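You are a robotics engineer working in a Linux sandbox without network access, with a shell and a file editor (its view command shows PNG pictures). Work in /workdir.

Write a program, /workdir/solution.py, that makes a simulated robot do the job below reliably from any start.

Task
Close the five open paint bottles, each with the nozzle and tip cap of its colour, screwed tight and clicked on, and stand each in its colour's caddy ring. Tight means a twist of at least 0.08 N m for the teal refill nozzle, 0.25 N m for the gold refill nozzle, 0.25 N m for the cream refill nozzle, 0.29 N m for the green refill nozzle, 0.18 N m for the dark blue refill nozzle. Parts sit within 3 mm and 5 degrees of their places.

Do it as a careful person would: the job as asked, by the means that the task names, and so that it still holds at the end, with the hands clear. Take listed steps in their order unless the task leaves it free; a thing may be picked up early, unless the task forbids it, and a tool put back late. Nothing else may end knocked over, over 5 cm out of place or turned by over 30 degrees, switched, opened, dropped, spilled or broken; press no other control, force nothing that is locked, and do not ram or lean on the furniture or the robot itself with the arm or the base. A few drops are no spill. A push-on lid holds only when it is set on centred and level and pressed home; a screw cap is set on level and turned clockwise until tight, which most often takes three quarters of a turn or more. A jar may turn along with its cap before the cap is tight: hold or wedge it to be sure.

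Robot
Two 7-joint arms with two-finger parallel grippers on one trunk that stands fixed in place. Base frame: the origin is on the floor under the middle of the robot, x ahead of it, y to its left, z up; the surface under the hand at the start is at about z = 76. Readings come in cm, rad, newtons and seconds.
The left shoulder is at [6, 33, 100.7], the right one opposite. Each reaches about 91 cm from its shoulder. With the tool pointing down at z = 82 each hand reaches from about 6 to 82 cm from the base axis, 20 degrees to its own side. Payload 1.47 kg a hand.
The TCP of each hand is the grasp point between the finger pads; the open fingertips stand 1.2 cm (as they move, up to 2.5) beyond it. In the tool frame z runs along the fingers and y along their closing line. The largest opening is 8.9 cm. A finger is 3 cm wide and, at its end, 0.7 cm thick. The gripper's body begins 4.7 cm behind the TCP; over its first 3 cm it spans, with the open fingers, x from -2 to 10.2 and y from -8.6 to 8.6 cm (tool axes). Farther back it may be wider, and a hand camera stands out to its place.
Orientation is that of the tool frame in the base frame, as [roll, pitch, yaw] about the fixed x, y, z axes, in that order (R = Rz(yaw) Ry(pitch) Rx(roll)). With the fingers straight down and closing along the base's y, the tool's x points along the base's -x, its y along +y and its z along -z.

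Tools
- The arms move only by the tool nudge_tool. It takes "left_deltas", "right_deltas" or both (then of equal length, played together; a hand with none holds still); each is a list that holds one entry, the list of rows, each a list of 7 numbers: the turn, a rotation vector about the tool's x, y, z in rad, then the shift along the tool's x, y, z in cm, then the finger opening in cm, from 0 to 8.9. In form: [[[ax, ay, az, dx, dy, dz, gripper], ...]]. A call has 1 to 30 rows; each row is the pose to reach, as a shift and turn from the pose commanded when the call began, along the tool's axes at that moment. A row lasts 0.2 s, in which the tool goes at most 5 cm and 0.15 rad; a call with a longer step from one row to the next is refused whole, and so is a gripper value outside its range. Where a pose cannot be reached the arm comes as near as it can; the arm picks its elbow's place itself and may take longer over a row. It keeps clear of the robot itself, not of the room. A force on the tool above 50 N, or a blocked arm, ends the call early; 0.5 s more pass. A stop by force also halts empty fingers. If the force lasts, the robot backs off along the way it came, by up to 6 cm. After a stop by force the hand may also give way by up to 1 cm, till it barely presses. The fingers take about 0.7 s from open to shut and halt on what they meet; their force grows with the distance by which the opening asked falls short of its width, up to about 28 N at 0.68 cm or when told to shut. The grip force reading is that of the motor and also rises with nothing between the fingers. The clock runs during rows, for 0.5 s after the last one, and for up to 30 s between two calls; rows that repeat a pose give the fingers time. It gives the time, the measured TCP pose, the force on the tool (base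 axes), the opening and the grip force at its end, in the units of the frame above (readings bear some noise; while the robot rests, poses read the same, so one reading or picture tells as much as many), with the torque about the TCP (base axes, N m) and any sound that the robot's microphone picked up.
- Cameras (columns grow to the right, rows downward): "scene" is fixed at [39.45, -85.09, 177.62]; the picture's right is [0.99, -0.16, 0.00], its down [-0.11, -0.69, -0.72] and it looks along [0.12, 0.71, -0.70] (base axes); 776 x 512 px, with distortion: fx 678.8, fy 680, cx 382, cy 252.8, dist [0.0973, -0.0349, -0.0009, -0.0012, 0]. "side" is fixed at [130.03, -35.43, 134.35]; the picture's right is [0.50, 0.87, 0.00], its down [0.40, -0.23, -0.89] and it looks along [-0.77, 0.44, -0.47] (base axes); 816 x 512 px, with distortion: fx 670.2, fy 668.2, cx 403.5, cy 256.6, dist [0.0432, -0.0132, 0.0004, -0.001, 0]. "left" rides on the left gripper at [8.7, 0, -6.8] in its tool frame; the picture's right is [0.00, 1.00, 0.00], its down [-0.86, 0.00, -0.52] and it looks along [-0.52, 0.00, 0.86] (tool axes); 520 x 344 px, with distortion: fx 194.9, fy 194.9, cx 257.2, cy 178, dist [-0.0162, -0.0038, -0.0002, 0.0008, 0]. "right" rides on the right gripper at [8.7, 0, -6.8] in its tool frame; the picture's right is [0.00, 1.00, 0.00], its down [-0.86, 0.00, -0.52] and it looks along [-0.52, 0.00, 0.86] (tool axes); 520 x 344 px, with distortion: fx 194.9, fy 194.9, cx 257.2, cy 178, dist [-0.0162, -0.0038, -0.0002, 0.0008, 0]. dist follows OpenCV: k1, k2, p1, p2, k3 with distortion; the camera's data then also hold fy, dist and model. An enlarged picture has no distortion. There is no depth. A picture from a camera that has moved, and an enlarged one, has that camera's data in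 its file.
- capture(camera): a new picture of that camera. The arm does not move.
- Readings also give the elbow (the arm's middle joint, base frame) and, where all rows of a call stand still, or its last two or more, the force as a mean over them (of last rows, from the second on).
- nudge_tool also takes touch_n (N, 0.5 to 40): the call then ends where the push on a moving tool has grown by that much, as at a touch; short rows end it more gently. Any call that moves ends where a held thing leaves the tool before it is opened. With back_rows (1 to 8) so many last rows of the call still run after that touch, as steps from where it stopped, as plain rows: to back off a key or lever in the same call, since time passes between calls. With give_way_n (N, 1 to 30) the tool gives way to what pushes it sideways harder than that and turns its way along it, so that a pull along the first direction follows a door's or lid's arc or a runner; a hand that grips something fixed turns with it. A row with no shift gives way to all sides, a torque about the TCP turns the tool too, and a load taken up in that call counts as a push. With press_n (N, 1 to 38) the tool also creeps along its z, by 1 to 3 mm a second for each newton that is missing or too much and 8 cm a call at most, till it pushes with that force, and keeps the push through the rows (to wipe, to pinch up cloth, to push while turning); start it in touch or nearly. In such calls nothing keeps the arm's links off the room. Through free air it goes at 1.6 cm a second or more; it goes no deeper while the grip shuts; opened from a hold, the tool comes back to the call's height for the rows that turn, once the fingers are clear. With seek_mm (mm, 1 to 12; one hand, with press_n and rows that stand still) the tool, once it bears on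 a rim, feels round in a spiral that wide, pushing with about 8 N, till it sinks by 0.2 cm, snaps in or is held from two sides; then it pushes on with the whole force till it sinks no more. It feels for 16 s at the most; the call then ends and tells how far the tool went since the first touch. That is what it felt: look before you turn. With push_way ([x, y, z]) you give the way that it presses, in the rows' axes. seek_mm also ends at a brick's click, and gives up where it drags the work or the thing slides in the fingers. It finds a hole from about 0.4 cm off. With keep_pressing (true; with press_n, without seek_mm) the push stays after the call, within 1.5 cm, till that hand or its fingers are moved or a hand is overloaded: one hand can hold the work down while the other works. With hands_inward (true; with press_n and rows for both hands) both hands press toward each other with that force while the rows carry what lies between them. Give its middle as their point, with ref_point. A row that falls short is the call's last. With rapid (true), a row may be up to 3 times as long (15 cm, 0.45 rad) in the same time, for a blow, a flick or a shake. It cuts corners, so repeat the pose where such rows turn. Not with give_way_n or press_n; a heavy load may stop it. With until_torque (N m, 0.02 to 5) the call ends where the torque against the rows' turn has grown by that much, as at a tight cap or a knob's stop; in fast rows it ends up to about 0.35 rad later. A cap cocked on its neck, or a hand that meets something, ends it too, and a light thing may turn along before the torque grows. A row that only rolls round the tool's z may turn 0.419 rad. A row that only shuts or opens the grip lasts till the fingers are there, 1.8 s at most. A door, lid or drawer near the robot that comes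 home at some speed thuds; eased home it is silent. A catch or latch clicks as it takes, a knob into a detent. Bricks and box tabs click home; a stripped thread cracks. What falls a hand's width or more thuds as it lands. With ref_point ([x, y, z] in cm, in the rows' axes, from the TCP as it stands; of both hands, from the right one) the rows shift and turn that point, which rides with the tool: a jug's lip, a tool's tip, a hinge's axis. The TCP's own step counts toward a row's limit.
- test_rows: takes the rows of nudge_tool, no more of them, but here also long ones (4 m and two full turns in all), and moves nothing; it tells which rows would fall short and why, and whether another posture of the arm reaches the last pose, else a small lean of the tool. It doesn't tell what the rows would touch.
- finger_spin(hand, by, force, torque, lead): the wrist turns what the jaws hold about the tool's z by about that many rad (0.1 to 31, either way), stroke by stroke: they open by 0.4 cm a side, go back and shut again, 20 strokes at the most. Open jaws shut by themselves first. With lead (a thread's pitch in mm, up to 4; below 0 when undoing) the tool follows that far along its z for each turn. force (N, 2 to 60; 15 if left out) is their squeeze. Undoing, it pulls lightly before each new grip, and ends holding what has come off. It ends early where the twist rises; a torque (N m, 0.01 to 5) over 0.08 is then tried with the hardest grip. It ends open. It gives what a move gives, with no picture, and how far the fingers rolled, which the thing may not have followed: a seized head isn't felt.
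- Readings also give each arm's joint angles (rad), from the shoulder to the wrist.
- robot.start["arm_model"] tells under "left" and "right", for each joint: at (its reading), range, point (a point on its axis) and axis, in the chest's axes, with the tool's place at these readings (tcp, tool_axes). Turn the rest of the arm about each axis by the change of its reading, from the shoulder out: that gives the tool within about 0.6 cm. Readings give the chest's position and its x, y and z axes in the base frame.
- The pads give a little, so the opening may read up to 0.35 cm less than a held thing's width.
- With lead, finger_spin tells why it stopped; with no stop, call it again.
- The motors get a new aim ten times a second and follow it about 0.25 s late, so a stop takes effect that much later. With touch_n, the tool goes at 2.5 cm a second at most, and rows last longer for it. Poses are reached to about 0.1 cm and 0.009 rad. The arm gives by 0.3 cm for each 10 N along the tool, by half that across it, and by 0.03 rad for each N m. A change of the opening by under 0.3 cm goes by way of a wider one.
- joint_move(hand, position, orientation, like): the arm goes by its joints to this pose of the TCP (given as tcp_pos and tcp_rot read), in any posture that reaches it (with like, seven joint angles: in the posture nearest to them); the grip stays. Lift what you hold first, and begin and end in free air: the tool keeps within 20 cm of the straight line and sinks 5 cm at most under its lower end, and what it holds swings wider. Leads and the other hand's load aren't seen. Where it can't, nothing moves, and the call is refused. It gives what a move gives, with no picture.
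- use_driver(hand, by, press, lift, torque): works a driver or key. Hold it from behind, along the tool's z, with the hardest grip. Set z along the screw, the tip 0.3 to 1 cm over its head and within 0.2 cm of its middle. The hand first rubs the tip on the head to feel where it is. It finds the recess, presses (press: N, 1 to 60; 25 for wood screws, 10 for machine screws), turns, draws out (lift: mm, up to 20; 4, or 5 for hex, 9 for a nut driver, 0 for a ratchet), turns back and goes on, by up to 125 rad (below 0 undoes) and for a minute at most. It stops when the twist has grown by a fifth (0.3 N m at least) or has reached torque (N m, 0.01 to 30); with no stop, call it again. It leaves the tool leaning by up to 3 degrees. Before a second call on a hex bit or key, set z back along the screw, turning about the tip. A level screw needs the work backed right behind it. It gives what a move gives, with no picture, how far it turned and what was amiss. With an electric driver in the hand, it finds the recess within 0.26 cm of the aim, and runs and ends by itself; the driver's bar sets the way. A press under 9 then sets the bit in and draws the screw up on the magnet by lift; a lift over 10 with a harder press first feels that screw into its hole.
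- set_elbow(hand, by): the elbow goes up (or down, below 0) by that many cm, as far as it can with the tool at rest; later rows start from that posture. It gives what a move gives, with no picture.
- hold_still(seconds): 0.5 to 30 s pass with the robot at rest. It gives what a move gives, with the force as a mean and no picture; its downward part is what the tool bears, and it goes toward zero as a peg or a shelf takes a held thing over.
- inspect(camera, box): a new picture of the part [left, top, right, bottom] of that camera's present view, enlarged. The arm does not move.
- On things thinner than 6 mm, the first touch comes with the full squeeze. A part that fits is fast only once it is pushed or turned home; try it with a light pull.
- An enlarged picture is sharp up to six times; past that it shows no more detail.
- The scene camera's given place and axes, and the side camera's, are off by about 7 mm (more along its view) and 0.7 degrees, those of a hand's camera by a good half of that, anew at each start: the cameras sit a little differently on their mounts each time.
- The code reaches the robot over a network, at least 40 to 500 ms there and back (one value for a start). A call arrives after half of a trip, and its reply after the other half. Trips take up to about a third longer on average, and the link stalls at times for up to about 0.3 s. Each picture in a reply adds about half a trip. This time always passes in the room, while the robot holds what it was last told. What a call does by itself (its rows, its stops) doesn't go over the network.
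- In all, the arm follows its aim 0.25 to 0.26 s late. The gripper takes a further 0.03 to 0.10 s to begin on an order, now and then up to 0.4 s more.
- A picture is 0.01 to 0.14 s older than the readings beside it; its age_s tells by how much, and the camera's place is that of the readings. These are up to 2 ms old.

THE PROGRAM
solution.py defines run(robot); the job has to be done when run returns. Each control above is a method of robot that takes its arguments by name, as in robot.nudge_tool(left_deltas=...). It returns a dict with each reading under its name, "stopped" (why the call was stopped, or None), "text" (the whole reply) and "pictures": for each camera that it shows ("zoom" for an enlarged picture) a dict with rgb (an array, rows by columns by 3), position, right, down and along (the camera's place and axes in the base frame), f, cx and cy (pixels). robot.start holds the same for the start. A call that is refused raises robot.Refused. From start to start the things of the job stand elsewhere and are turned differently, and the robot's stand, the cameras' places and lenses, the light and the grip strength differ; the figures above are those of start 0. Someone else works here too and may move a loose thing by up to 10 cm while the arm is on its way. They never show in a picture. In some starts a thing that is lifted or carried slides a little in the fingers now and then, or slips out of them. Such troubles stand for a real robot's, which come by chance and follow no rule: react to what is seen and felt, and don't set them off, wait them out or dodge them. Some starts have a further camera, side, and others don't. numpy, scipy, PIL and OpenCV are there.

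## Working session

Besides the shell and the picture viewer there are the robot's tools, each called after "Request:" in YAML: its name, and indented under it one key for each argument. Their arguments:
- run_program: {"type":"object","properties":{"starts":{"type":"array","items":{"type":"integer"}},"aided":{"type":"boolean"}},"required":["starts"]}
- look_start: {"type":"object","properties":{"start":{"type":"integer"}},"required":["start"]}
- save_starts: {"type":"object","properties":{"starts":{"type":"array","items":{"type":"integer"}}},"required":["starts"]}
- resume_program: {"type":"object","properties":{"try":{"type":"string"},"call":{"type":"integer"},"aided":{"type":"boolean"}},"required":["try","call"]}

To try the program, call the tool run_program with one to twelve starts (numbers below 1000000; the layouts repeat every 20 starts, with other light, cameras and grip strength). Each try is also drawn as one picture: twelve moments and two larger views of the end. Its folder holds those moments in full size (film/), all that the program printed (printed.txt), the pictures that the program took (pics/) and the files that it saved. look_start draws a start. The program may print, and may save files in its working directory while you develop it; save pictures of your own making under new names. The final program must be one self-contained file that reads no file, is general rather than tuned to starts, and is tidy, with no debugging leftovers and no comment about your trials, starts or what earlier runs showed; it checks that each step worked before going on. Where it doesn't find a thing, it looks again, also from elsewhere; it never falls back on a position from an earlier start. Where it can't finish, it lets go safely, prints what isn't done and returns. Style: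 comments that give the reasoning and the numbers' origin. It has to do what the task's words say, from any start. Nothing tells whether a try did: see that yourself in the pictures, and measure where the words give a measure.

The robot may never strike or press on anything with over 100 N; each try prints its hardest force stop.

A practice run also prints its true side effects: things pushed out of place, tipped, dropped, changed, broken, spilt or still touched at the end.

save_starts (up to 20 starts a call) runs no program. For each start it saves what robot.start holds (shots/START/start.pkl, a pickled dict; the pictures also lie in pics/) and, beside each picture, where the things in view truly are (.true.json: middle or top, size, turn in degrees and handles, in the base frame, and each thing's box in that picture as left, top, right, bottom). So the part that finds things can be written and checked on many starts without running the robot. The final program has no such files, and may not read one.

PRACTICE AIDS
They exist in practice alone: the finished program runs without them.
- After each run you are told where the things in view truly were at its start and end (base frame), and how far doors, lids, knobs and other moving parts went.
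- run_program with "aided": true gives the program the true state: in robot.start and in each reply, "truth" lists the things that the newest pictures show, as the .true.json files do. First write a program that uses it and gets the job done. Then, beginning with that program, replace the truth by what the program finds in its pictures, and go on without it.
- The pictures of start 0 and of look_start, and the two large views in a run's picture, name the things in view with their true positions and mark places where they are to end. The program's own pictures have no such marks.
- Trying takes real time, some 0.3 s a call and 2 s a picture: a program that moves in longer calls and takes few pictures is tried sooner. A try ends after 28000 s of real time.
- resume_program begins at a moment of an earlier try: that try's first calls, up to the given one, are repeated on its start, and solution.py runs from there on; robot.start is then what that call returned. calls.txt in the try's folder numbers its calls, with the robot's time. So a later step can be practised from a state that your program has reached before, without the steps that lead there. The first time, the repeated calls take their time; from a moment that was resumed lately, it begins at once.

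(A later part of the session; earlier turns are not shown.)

```bash
cd /workdir; cat src/70_job.py
```

```text
# ---------------------------------------------------------------- the job

# The least twist in N m that counts as tight.
TIGHT = {'teal': .08, 'gold': .25, 'cream': .25, 'green': .29, 'dark blue': .18}
# A tight nozzle's foot stands this high over the bottle's.
SCREWED = 11.1
# Both arms work well here: one comes in from the side, the other from above.
WORK_SPOT, SPARE_SPOT = np.array([52, 10]), np.array([52, -15])
# Between the pads a thing can slide and turn in their plane, but hardly out of it.
IN_HAND = [.25, .15, .25, .01, .07, .01]
# A part that sits on a bottle may be too high, or cocked.
ON_TOP = [.3, .3, .3, .07, .07, .07]


class NoWay(Trouble):
    """No grasp or path was found; nothing has been disturbed."""


def doubt_of(thing):
    """How far a thing may be from where it was last seen; one camera alone needs its height given."""
    if thing.tilt < 1:
        return [.3, .3, .08, .001, .001, .001]
    return [.3, .3, .1, .02, .02, .1] if thing.tilt > 80 else [.3, .3, .1, .03, .03, .03]


class Job:
    def __init__(self, robot):
        self.body, self.world = Body(robot), World()
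        self.eyes, self.planner = Eyes(self.body, self.world), Planner(self.body, self.world)
        self.surveys = 0

    def travel(self, hand, p, R, q, ahead=None):
        legs = self.planner.route(hand, p, R, q, ahead)
        for p, R, long, q in legs or []:
            if q is None:
                self.body.slide(hand, p, R, long)
            else:
                self.body.swing(hand, p, R, q)
        return legs is not None

    def park(self, hand):
        """Take an empty hand up beside its shoulder, out of the other's way."""
        arm = self.body.arms[hand]
        p, R = np.array([24., 44 * arm.side, TABLE + 36]), tool_axes(.3 * arm.side, 0.)
        q, strain = arm.postures(p, R)
        q = q[strain.argmin()]
        if norm(self.body.pose(hand)[0] - p) > 2 and not (self.surveys and self.travel(hand, p, R, q)):
            now = self.body.pose(hand)[0]
            if now[2] < TABLE + 30:
                self.body.slide(hand, np.r_[now[:2] + .15 * (arm.shoulder - now)[:2], TABLE + 30], touch_n=8)
        if norm(self.body.posture(hand) - q) > .3:
            self.body.swing(hand, p, R, q)

    def survey(self):
        """Look over the whole table; each time from slightly different places."""
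        views, triples = [], []
        for hand in HANDS:
            self.park(hand)
        for hand in HANDS:
            more = self.eyes.tour(hand, 2.5 * heading(2.4 * self.surveys) * (self.surveys > 0))
            views, triples = views + more[0], triples + more[1]
            self.park(hand)
        self.eyes.locate(views, triples)
        self.surveys += 1

    def watch(self, hand, X):
        """Bring the hand's camera to where it sees the points X; returns whether that could be done."""
        return any(self.travel(hand, *lookout) for lookout in self.planner.lookouts(hand, X)[:8])

    def clasp(self, grasps, thing):
        """Close a hand on a thing with the first of the grasps that it can get to, and return that."""
        body = self.body
        for grasp in grasps[:12]:
            hand, (p, R) = grasp.hand, aim(grasp.R, grasp.held, thing)
            if abs(body.opening[hand] - grasp.opening) > .01:
                body.fingers(hand, grasp.opening)
            hover = p - STANDOFF * R[:, 2]
            if self.travel(hand, hover, R, grasp.q, between(hover, R, p, R, [.3, .6, 1])):
                break
        else:
            raise NoWay(f'there is no way to the {thing}')
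        self.eyes.measure([thing], [self.eyes.zoom(hand, thing.balls())], doubt_of(thing))
        p, R = aim(R, grasp.held, thing)
        body.slide(hand, p - (STANDOFF - 1) * R[:, 2], R)
        self.close_in(hand, p, R, grasp.width, thing)
        return grasp

    def close_in(self, hand, p, R, width, thing):
        """Feel the way to a grasp, and shut the fingers on a part of that width."""
        body = self.body
        if body.slide(hand, p, R, step=.6, touch_n=4) and norm(body.pose(hand)[0] - p) > .6:
            raise Trouble(f'the fingers met something on their way to the {thing}')
        body.fingers(hand, 0)
        # The pads give by up to 0.35 cm.
        if not -.45 < body.gap(hand) - width < .25:
            self.world.ghosts.append((thing, thing.middle))
            raise Trouble(f'the fingers did not close on the {thing}')

    def take(self, grasps, thing):
        """Pick a thing up and see how it lies in the fingers."""
        body = self.body
        grasp = self.clasp(grasps, thing)
        hand = grasp.hand
        p, R = body.pose(hand)
        thing.foot, thing.axis = (thing.foot - p) @ R * [1, 0, 1], unit(thing.axis @ R * [1, 0, 1])
        thing.hand, body.load[hand] = hand, thing
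        body.shift(hand, 1.2 * UP, step=.4)
        self.back_out(hand)
        self.eyes.measure([thing], [self.eyes.zoom(hand, body.held(hand).balls())], IN_HAND)
        return grasp

    def back_out(self, hand):
        if self.body.shift(hand, self.planner.way_out(hand), step=.8, touch_n=8):
            raise Trouble(f'the {hand} hand caught on something')

    def let_go(self, hand, opening):
        """Open the fingers, note where the load stands, and back away."""
        load = self.body.load[hand]
        if load:
            self.world.put(load, self.body.held(hand))
            self.body.load[hand] = None
        self.body.fingers(hand, opening)

    def carry(self, hand, goal, height, opening):
        """Bring the load to `height` over its goal."""
        for p, R, q in self.planner.deliveries(hand, goal, height, opening)[:10]:
            if self.travel(hand, p + height * UP, R, q, between(p + height * UP, R, p, R, [.5, 1])):
                return
        raise NoWay(f'there is no way to carry the {goal} on')

    def lower(self, hand, depth, force, step=.12):
        """Go straight down till the push has grown by `force`; the default step gives 6 mm a second."""
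        down = -self.body.pose(hand)[1][2]
        depths = np.linspace(0, depth, min(int(depth / step) + 2, 31))[1:]
        return self.body.rows(hand, np.outer(depths, np.r_[0, 0, 0, down]), touch_n=force)

    def set_down(self, hand, goal, opening):
        """Stand or lay the load on the mat."""
        body, thing = self.body, self.body.load[hand]
        self.carry(hand, goal, 2.5, opening)
        self.eyes.measure([thing], [self.eyes.zoom(hand, body.held(hand).balls())], IN_HAND)
        p, R = aim(body.pose(hand)[1], thing, goal)
        if body.slide(hand, p + .8 * UP, R, step=.4, touch_n=4) or not self.lower(hand, 2, 2.5):
            raise Trouble(f'the {thing} did not come down on the mat')
        self.let_go(hand, opening)
        self.world.put(thing, goal.copy(np.r_[thing.foot[:2], goal.foot[2]]))
        self.back_out(hand)
        self.eyes.measure([thing], [self.eyes.zoom(hand, thing.balls())], doubt_of(thing))

    def shift(self, thing, near):
        """Move a thing to a free spot on the mat: upright if one grasp allows that, else as it lies."""
        spots = self.planner.free_spots(thing, near)
        yaw = np.arctan2(thing.axis[1], thing.axis[0])
        for spot, yaw in [(spot, None) for spot in spots[:3]] + [(spot, yaw) for spot in spots[:3] if thing.tilt > 45]:
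            goal = self.world.resting(thing, spot, yaw)[-1]
            if thing.kind == 'bottle' and 'nozzle' not in thing.parts and not self.planner.vises(goal, [thing]):
                continue
            grasps = self.planner.grasps(thing, goal, 2.5)
            if grasps:
                grasp = self.take(grasps, thing)
                self.set_down(grasp.hand, goal, grasp.opening)
                return self.park(grasp.hand)
        raise NoWay(f'the {thing} cannot be moved')

    def line_up(self, hand, cameras):
        """Bring the load to 4 mm over its seat's rim, as both cameras see it; returns the pose it is to end in."""
        body, thing, views = self.body, self.body.load[hand], []
        depth = SEATS[thing.kind][1]
        for attempt in range(4):
            onto, goal = self.world.seat(thing)
            balls = np.r_[body.held(hand).balls(), onto.balls()]
            near = balls[norm(balls[:, :3] - goal.at(depth)) < (13 if thing.kind == 'bottle' else 7)]
            views = [self.eyes.zoom(camera, near) for camera in cameras] + views[:len(cameras)]
            self.eyes.measure([thing, onto], views, [IN_HAND, doubt_of(onto)])
            goal = self.world.seat(thing)[1]
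            p, R = aim(body.commanded[hand][1], thing, goal)
            off = norm((p - body.commanded[hand][0])[:2])
            body.slide(hand, p + (depth + .4) * UP, R, step=.5)
            if attempt and off < .15:
                break
        return goal

    def fit_on(self, thing):
        """Set a nozzle on its bottle, press a cap on its nozzle, or stand a bottle in its ring."""
        body, world = self.body, self.world
        goal, depth = world.seat(thing)[1], SEATS[thing.kind][1]
        grasps = self.planner.grasps(thing, goal, depth + 2)
        if not grasps:
            self.shift(thing, WORK_SPOT if thing.kind == 'bottle' else SPARE_SPOT)
            grasps = self.planner.grasps(thing, goal, depth + 2)
        grasp = self.take(grasps, thing)
        hand, other = grasp.hand, other_hand(grasp.hand)
        self.carry(hand, goal, depth + 2, grasp.opening)
        marks = np.r_[goal.at([depth - 1, depth]), body.held(hand).at([0., .7])]
        cameras = [hand] + [other] * self.watch(other, marks)
        for _ in range(3):
            goal = self.line_up(hand, cameras)
            if depth < 2 or not self.lower(hand, depth - .6, 3, .25):
                self.lower(hand, min(depth, 1.6) + 1, 3)
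            height = body.held(hand).foot[2] - goal.foot[2]
            if height < .35:
                break
            # It has landed on the rim.
            body.shift(hand, (depth + 2 - height) * UP, step=.4)
        else:
            raise Trouble(f'the {thing} will not go on')
        if thing.kind == 'cap':
            self.press(hand)
        self.let_go(hand, grasp.opening)
        world.put(thing, goal)
        self.back_out(hand)
        self.eyes.measure([thing], [self.eyes.zoom(camera, thing.balls()) for camera in cameras], ON_TOP)
        for camera in cameras:
            self.park(camera)
        if not world.seated(thing):
            raise Trouble(f'the {thing} does not sit right')

    def press(self, hand):
        """Push a cap till it snaps on, which takes about 10 N, then take the load off the arm."""
        body = self.body
        for _ in range(4):
            self.lower(hand, 1.2, 9, .08)
            snapped = 'snap' in body.state['text'] or 'click' in body.state['text']
            if snapped or body.read(hand, 'contact_force')[2] > 25:
                break
        for _ in range(8):
            if body.read(hand, 'contact_force')[2] < 4:
                break
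            body.shift(hand, .15 * UP)
        if not snapped:
            raise Trouble('the cap did not click on')

    def wind_back(self, hand):
        """Roll the wrist anticlockwise to 0.6 rad short of its end."""
        self.body.roll(hand, self.body.arms[hand].side * self.body.posture(hand)[6] - 2.45, .35)

    def tighten(self, hand, least, zero):
        """Turn on in small steps; returns whether the twist got safely over `least`. Single readings
        scatter by up to 0.1 N m, and the pads slip at 0.4 to 0.55 N m, before the thread takes harm."""
        twists = []
        for _ in range(16):
            self.body.roll(hand, .05, .03)
            twists.append(abs(self.body.read(hand, 'torque')[2] - zero))
            if min(([0] + twists)[-2:]) > 1.15 * least + .08:
                return True
        return np.mean(twists[-8:]) > 1.1 * least

    def screw(self, bottle, nozzle):
        """One hand holds the bottle; the other turns the nozzle tight from above, stroke by stroke."""
        body, eyes = self.body, self.eyes
        vise = self.clasp(self.planner.vises(bottle, [bottle, nozzle]), bottle)
        hand, (R, q), width = other_hand(vise.hand), vise.turner, 2 * GRIPS['nozzle'][0]
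        # The fingertips end 3 mm over the collar's lower edge.
        grip, hover = fingertip(width) + .3, 6 * UP
        body.fingers(hand, width + 1.7)
        p = nozzle.foot + grip * UP
        if not self.travel(hand, p + hover, R, q, between(p + hover, R, p, R, [.5, 1])):
            raise Trouble(f'there is no way to the {nozzle}')

        def look_round(turn):
            views = [eyes.zoom(hand, nozzle.balls())]
            turn()
            views.append(eyes.zoom(hand, nozzle.balls()))
            eyes.measure([nozzle], views, ON_TOP)
            if norm((nozzle.foot - bottle.foot)[:2]) < 1:
                self.world.put(bottle, self.world.anchored(bottle.copy(np.r_[nozzle.foot[:2], bottle.foot[2]])))

        look_round(lambda: self.wind_back(hand))
        if not self.world.seated(nozzle):
            raise Trouble(f'the {nozzle} does not sit level')
        R = body.pose(hand)[1]
        R, zero = swing(R[:, 2], -bottle.axis) @ R, body.read(hand, 'torque')[2]
        self.close_in(hand, nozzle.at(.7) + (grip - .7) * bottle.axis, R, width, nozzle)
        # From set on to tight takes about 9 rad; a stroke gives 5.
        for _ in range(6):
            stroke = min(2.3 + body.arms[hand].side * body.posture(hand)[6], 4.8)
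            tight = body.roll(hand, stroke, .25, press_n=4, until_torque=.06) and self.tighten(hand, TIGHT[nozzle.colour], zero)
            body.fingers(hand, width + 1.1)
            if tight:
                break
            self.wind_back(hand)
            body.fingers(hand, 0)
        else:
            raise Trouble(f'the {nozzle} does not get tight')
        body.shift(hand, hover)
        nozzle.foot = bottle.at(SCREWED)
        look_round(lambda: body.roll(hand, np.sign(body.arms[hand].side * body.posture(hand)[6]) * 2.2, .35))
        if norm(nozzle.foot - bottle.at(SCREWED)) > .3:
            raise Trouble(f'the {nozzle} is not screwed home')
        self.join(bottle, nozzle, SCREWED)
        self.park(hand)
        self.let_go(vise.hand, vise.opening)
        self.back_out(vise.hand)
        self.park(vise.hand)

    def join(self, bottle, part, height):
        bottle.parts[part.kind] = height
        del self.world.things[part.kind, part.colour]

    def do(self, colour):
        """Close one bottle and stand it in its ring, going on from wherever it has got to."""
        world = self.world
        bottle, nozzle, cap, ring = (world.things.get((kind, colour)) for kind in ('bottle', 'nozzle', 'cap', 'ring'))
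        for thing in world.lost.intersection([bottle, nozzle, cap, ring]):
            raise Trouble(f'the {thing} has not been found')
        if nozzle:
            if not world.seated(nozzle):
                vises = self.planner.vises(bottle, [bottle]) if bottle.tilt < 1 else []
                if not vises or vises[0].cost > 4:
                    self.shift(bottle, WORK_SPOT)
                self.fit_on(nozzle)
            self.screw(bottle, nozzle)
        if cap:
            if bottle.tilt > 3:
                self.shift(bottle, WORK_SPOT)
            self.fit_on(cap)
            self.join(bottle, cap, SEATS['cap'][0])
        self.fit_on(bottle)

    def done(self, colour):
        bottle = self.world.things['bottle', colour]
        return len(bottle.parts) == 3 and self.world.seated(bottle)

    def recover(self):
        """Put down what is carried, let go of what is held, and take both hands clear."""
        body, world = self.body, self.world
        for hand in sorted(HANDS, key=lambda hand: (bool(body.load[hand]), -body.pose(hand)[0][2])):
            load = body.load[hand]
            if load and body.gap(hand) < .4:
                world.lost.add(load)
                load.hand = body.load[hand] = load = None
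            try:
                if load:
                    self.rescue(hand)
                elif not body.opening[hand]:
                    body.fingers(hand, min(body.gap(hand) + 1.7, WIDE_OPEN))
                if self.surveys and body.pose(hand)[0][2] < TABLE + 30:
                    self.back_out(hand)
                self.park(hand)
            except Trouble as trouble:
                print(f'While clearing up, {trouble}.')

    def rescue(self, hand):
        """Put the load down at a free spot, or failing that on whatever is under it."""
        body, load = self.body, self.body.load[hand]
        opening, axis = min(body.gap(hand) + 1.8, WIDE_OPEN), body.held(hand).axis
        self.back_out(hand)
        for spot in self.planner.free_spots(load, body.pose(hand)[0][:2])[:3]:
            for yaw in (None, np.arctan2(axis[1], axis[0]), 0., np.pi):
                try:
                    return self.set_down(hand, self.world.resting(load, spot, yaw)[-1], opening)
                except NoWay:
                    continue
        while body.pose(hand)[0][2] > TABLE + 2 and not self.lower(hand, 6, 3, .3):
            pass
        self.let_go(hand, opening)

    def work(self):
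        """Do the colours one by one. After trouble, look again and go on; five setbacks end a colour."""
        setbacks, stale = dict.fromkeys(COLOURS, 0), True
        while True:
            colours = [colour for colour in COLOURS if not self.done(colour) and setbacks[colour] < 5]
            if not colours:
                return
            colour = colours[0]
            try:
                if stale:
                    self.survey()
                colour = min(colours, key=lambda colour: 40 * setbacks[colour] + self.effort(colour))
                if not self.done(colour):
                    self.do(colour)
                stale = False
            except Trouble as trouble:
                print(f'{colour}: {trouble}.')
                setbacks[colour] += 1
                stale = not isinstance(trouble, NoWay) or setbacks[colour] > 1
                self.recover()

    def effort(self, colour):
        """Bottles near the work spot go first, which clears the way for those behind them."""
        bottle = self.world.things['bottle', colour]
        return norm(bottle.foot[:2] - WORK_SPOT) - 50 * (len(bottle.parts) > 1)


def run(robot):
    job = Job(robot)
    try:
        job.work()
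    finally:
        job.recover()
        left = [colour for colour in COLOURS if not job.done(colour)]
        print('Not done: ' + ', '.join(left) + '.' if left else 'All five bottles are closed and in their rings.')
```

```bash
cd /workdir; cat src/30_vision.py src/40_find.py
```

```text
# ---------------------------------------------------------------- measuring in pictures

def ramp(x, low, high):
    return np.clip((x - low) / (high - low), 0, 1)


def tones(rgb):
    """Log red/green, log blue/green and log brightness; the offset tames noise in the dark."""
    L = np.log(rgb + 10)
    return np.stack([L[..., 0] - L[..., 1], L[..., 2] - L[..., 1], L.mean(-1)], -1)


def likeness(colour, tone, lit=False):
    """0 to 1: how well tones, taken relative to the grey table, match a colour. Shade and gloss move
    a colour along a ray from grey, so each test is a wedge round that ray. Shaded cream
    looks like wood, so `lit` asks for cream that is about as bright as the table."""
    red, blue, light = tone[..., 0], tone[..., 1], tone[..., 2]
    if colour == 'teal':
        return ramp(-red, .2, .5) * ramp(np.abs(blue - .08), .4, .2)
    if colour == 'green':
        return ramp(-blue, .2, .5) * ramp(-red, .06, .22)
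    if colour == 'gold':
        return ramp(-blue, .33, .55) * ramp(red, .12, .25) * ramp(-blue - 1.3 * red, -.04, .14)
    if colour == 'cream':
        hue = ramp(-blue, .09, .17) * ramp(-blue, .42, .3) * ramp(red, -.02, .05) * ramp(red + .1 * light, .27, .2)
        return hue * ramp(light, -.5, -.05) if lit else hue
    dark = ramp(-light, .5, 1.) * ramp(red, -.35, -.15)
    return dark * (ramp(blue, -.05, .12) if colour == 'dark blue' else ramp(blue, -.45, -.2))


class PoseError:
    """Shift (cm) and turn (rad) of a camera from where it is said to be, in its own axes."""

    def __init__(self, shift, turn):
        self.value, self.doubt = np.zeros(6), np.r_[shift, turn, turn, turn]


class View:
    """An undistorted picture of a hand's camera, with the robot's state when it was taken."""

    def __init__(self, picture, hand, mount, stance, tools, body, pads, walls):
        self.rgb = cv2.GaussianBlur(np.ascontiguousarray(picture['rgb']), (0, 0), .6)
        self.origin = np.array(picture['position'], float)
        self.axes = Rotation.from_matrix(np.array([picture[k] for k in ('right', 'down', 'along')]).T).as_matrix()
        self.f, self.centre = picture['f'], np.array([picture['cx'], picture['cy']])
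        self.size = np.array(self.rgb.shape[1::-1])
        self.hand, self.mount, self.stance, self.tools = hand, mount, stance, tools
        self.pads, self.walls = pads, walls
        depth = (body[:, :3] - self.origin) @ self.axes[:, 2]
        margin = self.f * (2 * body[:, 3:] + 1) / np.maximum(depth, .01)[:, None]
        self.body = body[(depth > 0) & (np.abs(self.pixels(body[:, :3]) - self.size / 2) < self.size / 2 + margin).all(1)]
        # Exposure and white balance change from picture to picture; table and mat are the grey card.
        tone = tones(np.float32(self.rgb[::5, ::5])).reshape(-1, 3)
        self.grey = np.float32([0, 0, 5.05])
        for width in (.3, .15):
            grey = tone[(np.abs(tone - self.grey) < [width, width, .8]).all(1)]
            if len(grey) > 200:
                self.grey = np.median(grey, 0)

    def camera(self):
        """The camera's place and axes, corrected for the errors of its mount and of the arm's stance."""
        error = self.mount.value + self.stance.value
        return self.origin + self.axes @ error[:3], self.axes @ rotation(error[3:])

    def pixels(self, X):
        eye, axes = self.camera()
        X = (X - eye) @ axes
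        return self.centre + self.f * X[..., :2] / np.maximum(X[..., 2:], .01)

    def shows(self, X, balls=NO_BALLS):
        """Whether points are in the picture, and not behind the robot, a wall or one of the spheres."""
        uv, eye = self.pixels(X), self.camera()[0]
        seen = ((uv > 2) & (uv < self.size - 3)).all(-1)
        seen[seen] = ~hidden(eye, X[seen], np.r_[self.body, balls])
        for wall in self.pads + self.walls:
            seen &= ~wall.hides(eye, X)
        return seen

    def sample(self, uv):
        return np.float32(cv2.remap(self.rgb, np.float32(uv), None, cv2.INTER_LINEAR, borderMode=cv2.BORDER_REPLICATE))

    def matches(self, colours, rgb, lit=False):
        tone = tones(rgb) - self.grey
        # Cream in full light is overexposed, which bleaches it to pale yellow.
        bleached = (rgb[..., 0] > 249) & (rgb[..., 1] > 235) & (rgb[..., 2] < 238)
        return [np.maximum(likeness(colour, tone, lit), bleached & (colour == 'cream')) for colour in colours]

    def place(self, thing):
        """The thing in the base frame at the time of the picture, and the axes its pose is given in."""
        p, R = self.tools[thing.hand] if thing.hand else (np.zeros(3), np.eye(3))
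        return thing.copy(p + R @ thing.foot, R @ thing.axis), R


class Edges:
    """What one view says about a thing: along each normal of its expected contour, where edges are."""

    def __init__(self, thing, view, reach, others):
        thing, frame = view.place(thing)
        eye, axes = view.camera()
        self.view, self.count = view, 0
        if not (np.abs(view.pixels(thing.at([0, thing.height / 2, thing.height])) / view.size - .5) < .6).all(1).any():
            return
        X, across, black = thing.contour(eye)
        seen = view.shows(X + .05 * across, others)
        X, across, black = X[seen], across[seen], black[seen]
        self.count, self.share = len(X), seen.mean()
        if not self.count:
            return
        local, normal = (X - eye) @ axes, across @ axes
        gain = view.f / local[:, 2:] / norm(normal[:, :2])[:, None]
        self.scale = view.f / local[:, 2].mean()
        # Pixels along the normal for each cm and rad that the thing, or the camera, moves.
        self.by_thing = gain * np.c_[across @ frame, np.cross(X - thing.middle, across) @ frame]
        self.by_camera = -gain * np.c_[normal, np.cross(local, normal)]
        span = int(max(reach, .2) * self.scale) + 9
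        self.offsets = np.arange(-span, span + 1.)
        uv = view.pixels(X)[:, None] + self.offsets[:, None] * unit(normal[:, None, :2])
        rgb = view.sample(uv)
        inside = np.where(black[:, None], *view.matches(('black', thing.colour), rgb))
        # Shadows change brightness alone, so a change of hue counts threefold.
        change = np.gradient(rgb, axis=1)
        slope = norm(3 * change - 2 * change.mean(-1, keepdims=True)) + 1e-3
        peak = (slope / ndimage.maximum_filter1d(slope, 5, axis=1)) ** 4
        within = ndimage.maximum_filter1d(inside, 5, axis=1, origin=2)
        beyond = ndimage.minimum_filter1d(inside, 4, axis=1, origin=-2)
        # In deep shade all is dark; a dark thing then stands out by being darker still.
        dark = black | (thing.colour == 'dark blue')
        light = np.log(rgb.mean(-1) + 10)
        beyond[dark] *= ramp(np.roll(light, -3, 1) - np.roll(light, 3, 1), .5, .1)[dark]
        faint = np.minimum(12, 3 + .1 * rgb.mean(-1))
        self.strength = peak * slope ** 2 / (slope ** 2 + faint ** 2) * (.1 + .9 * within * (1 - .85 * beyond))
        self.black, self.normal = black, unit(normal[:, :2])

    def nearest(self, expected, width):
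        """The edge near the expected offset on each normal, and how far to trust it."""
        width = np.hypot(width * self.scale, 1.1)
        weight = self.strength * np.exp(-.5 * ((self.offsets - expected[:, None]) / width) ** 2)
        total = weight.sum(1) + 1e-6
        return weight @ self.offsets / total, total / (total + .4)

    def agreement(self):
        """0 to 1: how much of the contour has a fitting edge within a millimetre or so, beyond what the
        texture just outside would give by chance. The weakest side counts extra, for a straight edge of
        something else fits one or two sides only."""
        near = 1.1 + .06 * self.scale
        hits, chance = (self.strength[:, np.abs(self.offsets - shift) <= near].max(1) for shift in (0, 2 * near + 2.5))
        hits = np.maximum(hits - chance, 0)
        sides = np.maximum(self.normal @ heading(np.arange(8) * np.pi / 4)[:, :2].T, 0) ** 2
        sides = np.c_[sides, self.black]
        return hits.mean() ** .6 * np.min((hits @ sides + hits.mean()) / (sides.sum(0) + 1)) ** .4


def fit(things, views, reach, doubt, others=NO_BALLS, errors=()):
    """Move things till their contours and the pictures agree (least squares, coarse to fine).

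    `reach` is how far off (cm) the contours may be at first. `doubt` holds the prior's standard
    deviations for the shift (cm) and the turn (rad), along the axes the things' poses are given in.
    `errors` lists camera pose errors to solve for as well.
    """
    errors = list(dict.fromkeys(errors))
    slot = {error: 6 * (len(things) + i) + np.arange(6) for i, error in enumerate(errors)}
    doubts = np.broadcast_to(doubt, (len(things), 6))
    prior = 1 / np.concatenate([*doubts, *(error.doubt for error in errors)]) ** 2
    total = np.concatenate([0 * doubts.ravel(), *(error.value for error in errors)])
    for reach in (reach, reach / 2.5, reach / 6):
        rows = []
        for view in views:
            balls = [view.place(thing)[0].balls() for thing in things]
            for i, thing in enumerate(things):
                edges = Edges(thing, view, reach, np.concatenate([others, *balls[:i], *balls[i + 1:]]))
                if edges.count > 5:
                    slots = [slot[error] for error in (view.mount, view.stance) if error in slot]
                    rows.append((edges, np.concatenate([6 * i + np.arange(6), *slots]),
                                 np.hstack([edges.by_thing] + [edges.by_camera] * len(slots))))
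        step, swell = np.zeros(len(prior)), np.zeros(len(rows))
        for width in reach * np.array([.6, .5, .4, .3, .2, .15]):
            H, g = np.diag(prior), -prior * total
            for k, (edges, index, J) in enumerate(rows):
                expected = J @ step[index]
                offset, trust = edges.nearest(expected + swell[k], width)
                # Neighbouring edge points err together: 1.5 px each, and 0.4 mm for the outline itself.
                weight = trust / (1.5 ** 2 + (.04 * edges.scale) ** 2)
                # Blur and gloss swell or shrink a whole contour by a little; that says nothing of its pose.
                share = weight / (weight.sum() + 1 / (.3 + .02 * edges.scale) ** 2)
                swell[k] = share @ (offset - expected)
                weighted = (J - share @ J).T * weight
                H[np.ix_(index, index)] += weighted @ J
                g[index] += weighted @ offset
            step = np.linalg.solve(H, g)
        total += step
        for thing, change in zip(things, step.reshape(-1, 6)):
            middle, thing.axis = thing.middle + change[:3], rotation(change[3:]) @ thing.axis
            thing.foot = middle - thing.axis * thing.shape.height / 2
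        for error, index in slot.items():
            error.value = total[index]


def rate(thing, views, fixed=NO_BALLS, beside=()):
    """How well contour and colour are borne out (0 to 1), and how many views' worth of it is in sight."""
    scores, shares = [], []
    for view in views:
        others = np.concatenate([fixed] + [view.place(other)[0].balls() for other in beside])
        edges = Edges(thing, view, 0, others)
        if edges.count > 5 and edges.share > .25:
            placed = view.place(thing)[0]
            marks = placed.at(thing.shape.marks)
            # Gloss runs along the axis, so look to either side of it too.
            aside = .35 * unit(np.cross(placed.axis, placed.foot - view.origin))
            marks = np.r_[marks, marks + aside, marks - aside]
            marks = marks[view.shows(marks, others)]
            # Where only a nozzle's collar is in sight, its colour is neither proved nor disproved.
            colour = .6
            if len(marks) and edges.black.mean() < .68:
                colour = np.sort(view.matches([thing.colour], view.sample(view.pixels(marks)[None]), True), None)[-3:].mean()
            scores.append(edges.agreement() * (.15 + .85 * min(1, 1.3 * colour)))
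            shares.append(edges.share)
    return (np.average(scores, weights=shares), sum(shares)) if shares else (0., 0.)
# ---------------------------------------------------------------- finding things

class TopView:
    """The table seen from above, made by averaging many pictures at some height. What is at that
    height comes out sharp and strong; what is higher or lower is smeared out by the parallax."""
    CELL = .3

    def __init__(self, views):
        self.views, self.layers = views, {}
        self.x, self.y = np.arange(22, 96, self.CELL), np.arange(-69, 72, self.CELL)

    def grid(self, z):
        return np.stack(np.broadcast_arrays(self.x[:, None], self.y, z), -1)

    def average(self, z, measure):
        """The mean over the views of measure(view, rgb), which gives a stack of images."""
        X, total = self.grid(z), 0
        count = np.zeros(X.shape[:2], np.float32)
        for view in self.views:
            coarse = X[::4, ::4]
            seen = view.shows(coarse.reshape(-1, 3)).reshape(coarse.shape[:2])
            if seen.any():
                rows, columns = (np.flatnonzero(seen.any(k)) * 4 for k in (1, 0))
                part = np.s_[rows[0]:rows[-1] + 1, columns[0]:columns[-1] + 1]
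                uv = view.pixels(X[part])
                seen = np.kron(seen, np.ones((4, 4), bool))[part] & ((uv > 0) & (uv < view.size - 1)).all(-1)
                images = np.array(measure(view, view.sample(uv)))
                total = np.zeros((len(images),) + count.shape, np.float32) if np.isscalar(total) else total
                total[(..., *part)] += seen * images
                count[part] += seen
        return total / (count + .3)

    def layer(self, h):
        """For each colour, the mean likeness at h above the table."""
        if h not in self.layers:
            names = COLOURS + ('black',)
            means = self.average(TABLE + h, lambda view, rgb: view.matches(names, rgb, True))
            self.layers[h] = dict(zip(names, means))
        return self.layers[h]

    def blur(self, image, cm):
        return cv2.GaussianBlur(image, (0, 0), cm / self.CELL)

    def guesses(self, kind, colour, allowed):
        """Where the middle of such a thing might be, the likeliest places first."""
        if kind == 'bottle':
            low, mid, high = (self.layer(h)[colour] for h in (2.6, 5.1, 9))
            maps, inner, outer = [(low + mid + high) / 3, low - high], 1.8, 6
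        elif kind == 'nozzle':
            maps = [np.sqrt(self.blur(self.layer(h)[colour], .7) * self.blur(self.layer(h)['black'], .7))
                    for h in (1.8, 1.)]
            # A nozzle that lies in the shade may show nothing but its black collar.
            maps, inner, outer = maps + [.3 * self.layer(1.)['black']], .4, 2.5
        else:
            maps, inner, outer = [self.layer(h)[colour] for h in (1.8, 1., 3.3)], .3, 1.2
        score = np.max([self.blur(image, inner) - self.blur(image, outer) for image in maps], 0)
        top = np.argwhere((score == ndimage.maximum_filter(score, int(5 * inner / self.CELL))) & (score > .02))
        top = top[np.argsort(-score[tuple(top.T)])][:300]
        places = np.c_[self.x[top[:, 0]], self.y[top[:, 1]], np.full(len(top), TABLE + 1.5)]
        return places[allowed(places)]

    def rings(self):
        """The caddy's row of rings, at the place and direction where all five rims show best."""
        r = self.CELL * np.hypot(*np.mgrid[-15:16, -15:16])
        rim, round_it = np.abs(r - 2.55) < .25, np.abs(r - 3.7) < .5
        kernel = np.float32(rim / rim.sum() - .5 * round_it / round_it.sum())
        maps = [self.blur(cv2.filter2D(self.layer(5.1)[colour], -1, kernel), .3) for colour in COLOURS]
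        best = []
        for yaw in np.radians(np.arange(0, 360, 2.)):
            step = heading(yaw)[:2] * RING_PITCH / self.CELL
            score = sum(np.roll(m, np.int32(np.round((2 - k) * step)), (0, 1)) for k, m in enumerate(maps))
            best.append((score.max(), yaw, *np.unravel_index(score.argmax(), score.shape)))
        _, yaw, i, j = max(best)
        middle = np.array([self.x[i], self.y[j], TABLE + MAT + CADDY_BASE])
        return [Thing('ring', colour, middle + (k - 2) * RING_PITCH * heading(yaw))
                for k, colour in enumerate(COLOURS)]

    def slab(self, mask, top):
        """The box round the largest patch of a mask, or None."""
        labels, count = ndimage.label(ndimage.binary_opening(mask, np.ones((5, 5))))
        if not count:
            return None
        cells = np.argwhere(labels == 1 + np.bincount(labels.ravel())[1:].argmax())
        (i, j), size, angle = cv2.minAreaRect(np.float32(cells))
        return upright_box([self.x[0] + i * self.CELL, self.y[0] + j * self.CELL], np.radians(angle + 90 * (size[1] > size[0])),
                   *(self.CELL * np.sort(size)[::-1]), TABLE - 1, top)

    def mat(self):
        """The mat is the large patch that is bluer than the table, by about 0.15 in log blue/red."""
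        def measure(view, rgb):
            tone = tones(rgb)
            grey = (np.abs(tone - view.grey) < [.15, .2, .7]).all(-1)
            return [grey, grey * (tone[..., 1] - tone[..., 0])]
        share, blue = self.average(TABLE + MAT, measure)
        blue = self.blur(blue, .3) / (self.blur(share, .3) + .01)
        plain = (share > .5) & (self.grid(0.)[..., 0] < 80)
        low, high = np.percentile(blue[plain], [25, 85])
        return self.slab(plain & (blue > (low + high) / 2), TABLE + MAT)

    def strip(self, free):
        """The wooden peg strip: the largest patch of wood among the grid cells that `free` allows."""
        def measure(view, rgb):
            red, blue, _ = np.moveaxis(tones(rgb) - view.grey, -1, 0)
            return [(red > .12) & (blue < -.12)]
        z = TABLE + MAT + STRIP
        return self.slab((self.average(z, measure)[0] > .55) & free(self.grid(z)), z)


# Thicknesses and spacings in cm, measured in the pictures.
MAT, STRIP, CADDY_BASE, RING_PITCH = .8, .8, 1.2, 6.


def stereo(views):
    """Points on edges and texture, from three wide views a few cm apart (a plane sweep)."""
    def detail(view):
        light = np.log(np.float32(view.rgb[:240]).mean(-1) + 10)
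        return cv2.GaussianBlur(light, (0, 0), .7) - cv2.GaussianBlur(light, (0, 0), 3)

    def lens(view):
        return np.array([[view.f, 0, view.centre[0]], [0, view.f, view.centre[1]], [0, 0, 1]])

    first, (eye, axes), (own, *others) = views[0], views[0].camera(), map(detail, views)
    v, u = np.nonzero(cv2.Canny(np.uint8(np.clip(128 + 300 * own, 0, 255)), 25, 50))
    # Inverse depths from 110 to 11 cm, in steps of about half a pixel of parallax.
    nearness = np.arange(1 / 110, 1 / 11, 1 / 1100)
    cost = np.zeros((len(nearness), len(u)), np.float32)
    for view, other in zip(views[1:], others):
        origin, frame = view.camera()
        for k, near in enumerate(nearness):
            H = lens(view) @ frame.T @ (axes + near * np.outer(eye - origin, UP)) @ np.linalg.inv(lens(first))
            moved = cv2.warpPerspective(other, H, own.shape[::-1], flags=cv2.INTER_LINEAR | cv2.WARP_INVERSE_MAP)
            cost[k] += cv2.blur((moved - own) ** 2, (7, 7))[v, u]
    k, n = np.clip(cost.argmin(0), 1, len(cost) - 2), np.arange(len(u))
    before, best, after = cost[k - 1, n], cost[k, n], cost[k + 1, n]
    rival = np.where(np.abs(np.arange(len(cost))[:, None] - k) > 4, cost, np.inf).min(0)
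    near = nearness[k] + np.clip(.5 * (before - after) / (before + after - 2 * best + 1e-9), -1, 1) / 1100
    X = eye + np.c_[(np.c_[u, v] - first.centre) / first.f, np.ones(len(u))] / near[:, None] @ axes.T
    X = X[(best < .35 * rival) & (best < .5 * cv2.blur(own ** 2, (7, 7))[v, u]) & (X[:, 2] > TABLE + 4.5)]
    return X[np.all([view.shows(X) for view in views], 0)]


def find_board(points, views):
    """The raised board behind the mat: its front is the longest straight edge 7 to 11 cm up."""
    X = points[np.abs(points[:, 2] - TABLE - 9) < 2]
    cells = np.unique(np.round(X[:, :2] * 2), axis=0) / 2
    lines = []
    for yaw in np.radians(np.arange(-30, 30, .5)):
        counts, edges = np.histogram(cells @ heading(yaw)[:2], np.arange(20, 110, .5))
        counts = np.convolve(counts, [1, 1, 1], 'same')
        lines.append((counts.max(), yaw, edges[counts.argmax()] + .25))
    count, yaw, depth = max(lines)
    if count < 100:
        return None
    X = X[np.abs(X @ heading(yaw) - depth) < 1]
    along = heading(yaw + np.pi / 2)
    # Other things may lie on that line too: keep the longest run without a gap of 8 cm.
    run = np.sort(X @ along)
    run = max(np.split(run, 1 + np.flatnonzero(np.diff(run) > 8)), key=np.ptp)
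    ends, top = run[[0, -1]], np.median(X[:, 2])
    # Stereo is good to 1 cm. The views from all round sharpen that: near each end, look for the line
    # where the lit top meets the darker front in all of them.
    dx, dz = np.meshgrid(np.arange(-1.5, 1.5, .1), np.arange(-1.5, 1.5, .1))
    found = []
    for part in (.25, .75):
        middle = heading(yaw) * depth + along * (ends[0] + part * np.ptp(ends)) + UP * top
        lines = middle + dx[..., None] * heading(yaw) + dz[..., None] * UP
        lines = lines.reshape(-1, 1, 3) + np.linspace(-10, 10, 15)[:, None] * along
        score = np.zeros(len(lines))
        for view in views:
            seen = view.shows(lines[len(lines) // 2])
            lit, dark = (tones(view.sample(view.pixels(lines + s * (heading(yaw) + UP))))[..., 2] for s in (.15, -.15))
            score += np.clip(lit - dark, 0, .25) @ seen
        found.append(lines[score.argmax()].mean(0))
    yaw = np.arctan2(found[0][0] - found[1][0], found[1][1] - found[0][1])
    front = np.mean(found, 0)
    # It is some 30 cm deep and 3.3 cm thick.
    return upright_box(front + 15 * heading(yaw), yaw, 30, np.ptp(ends) + 1, front[2] - 3.3, front[2])
```

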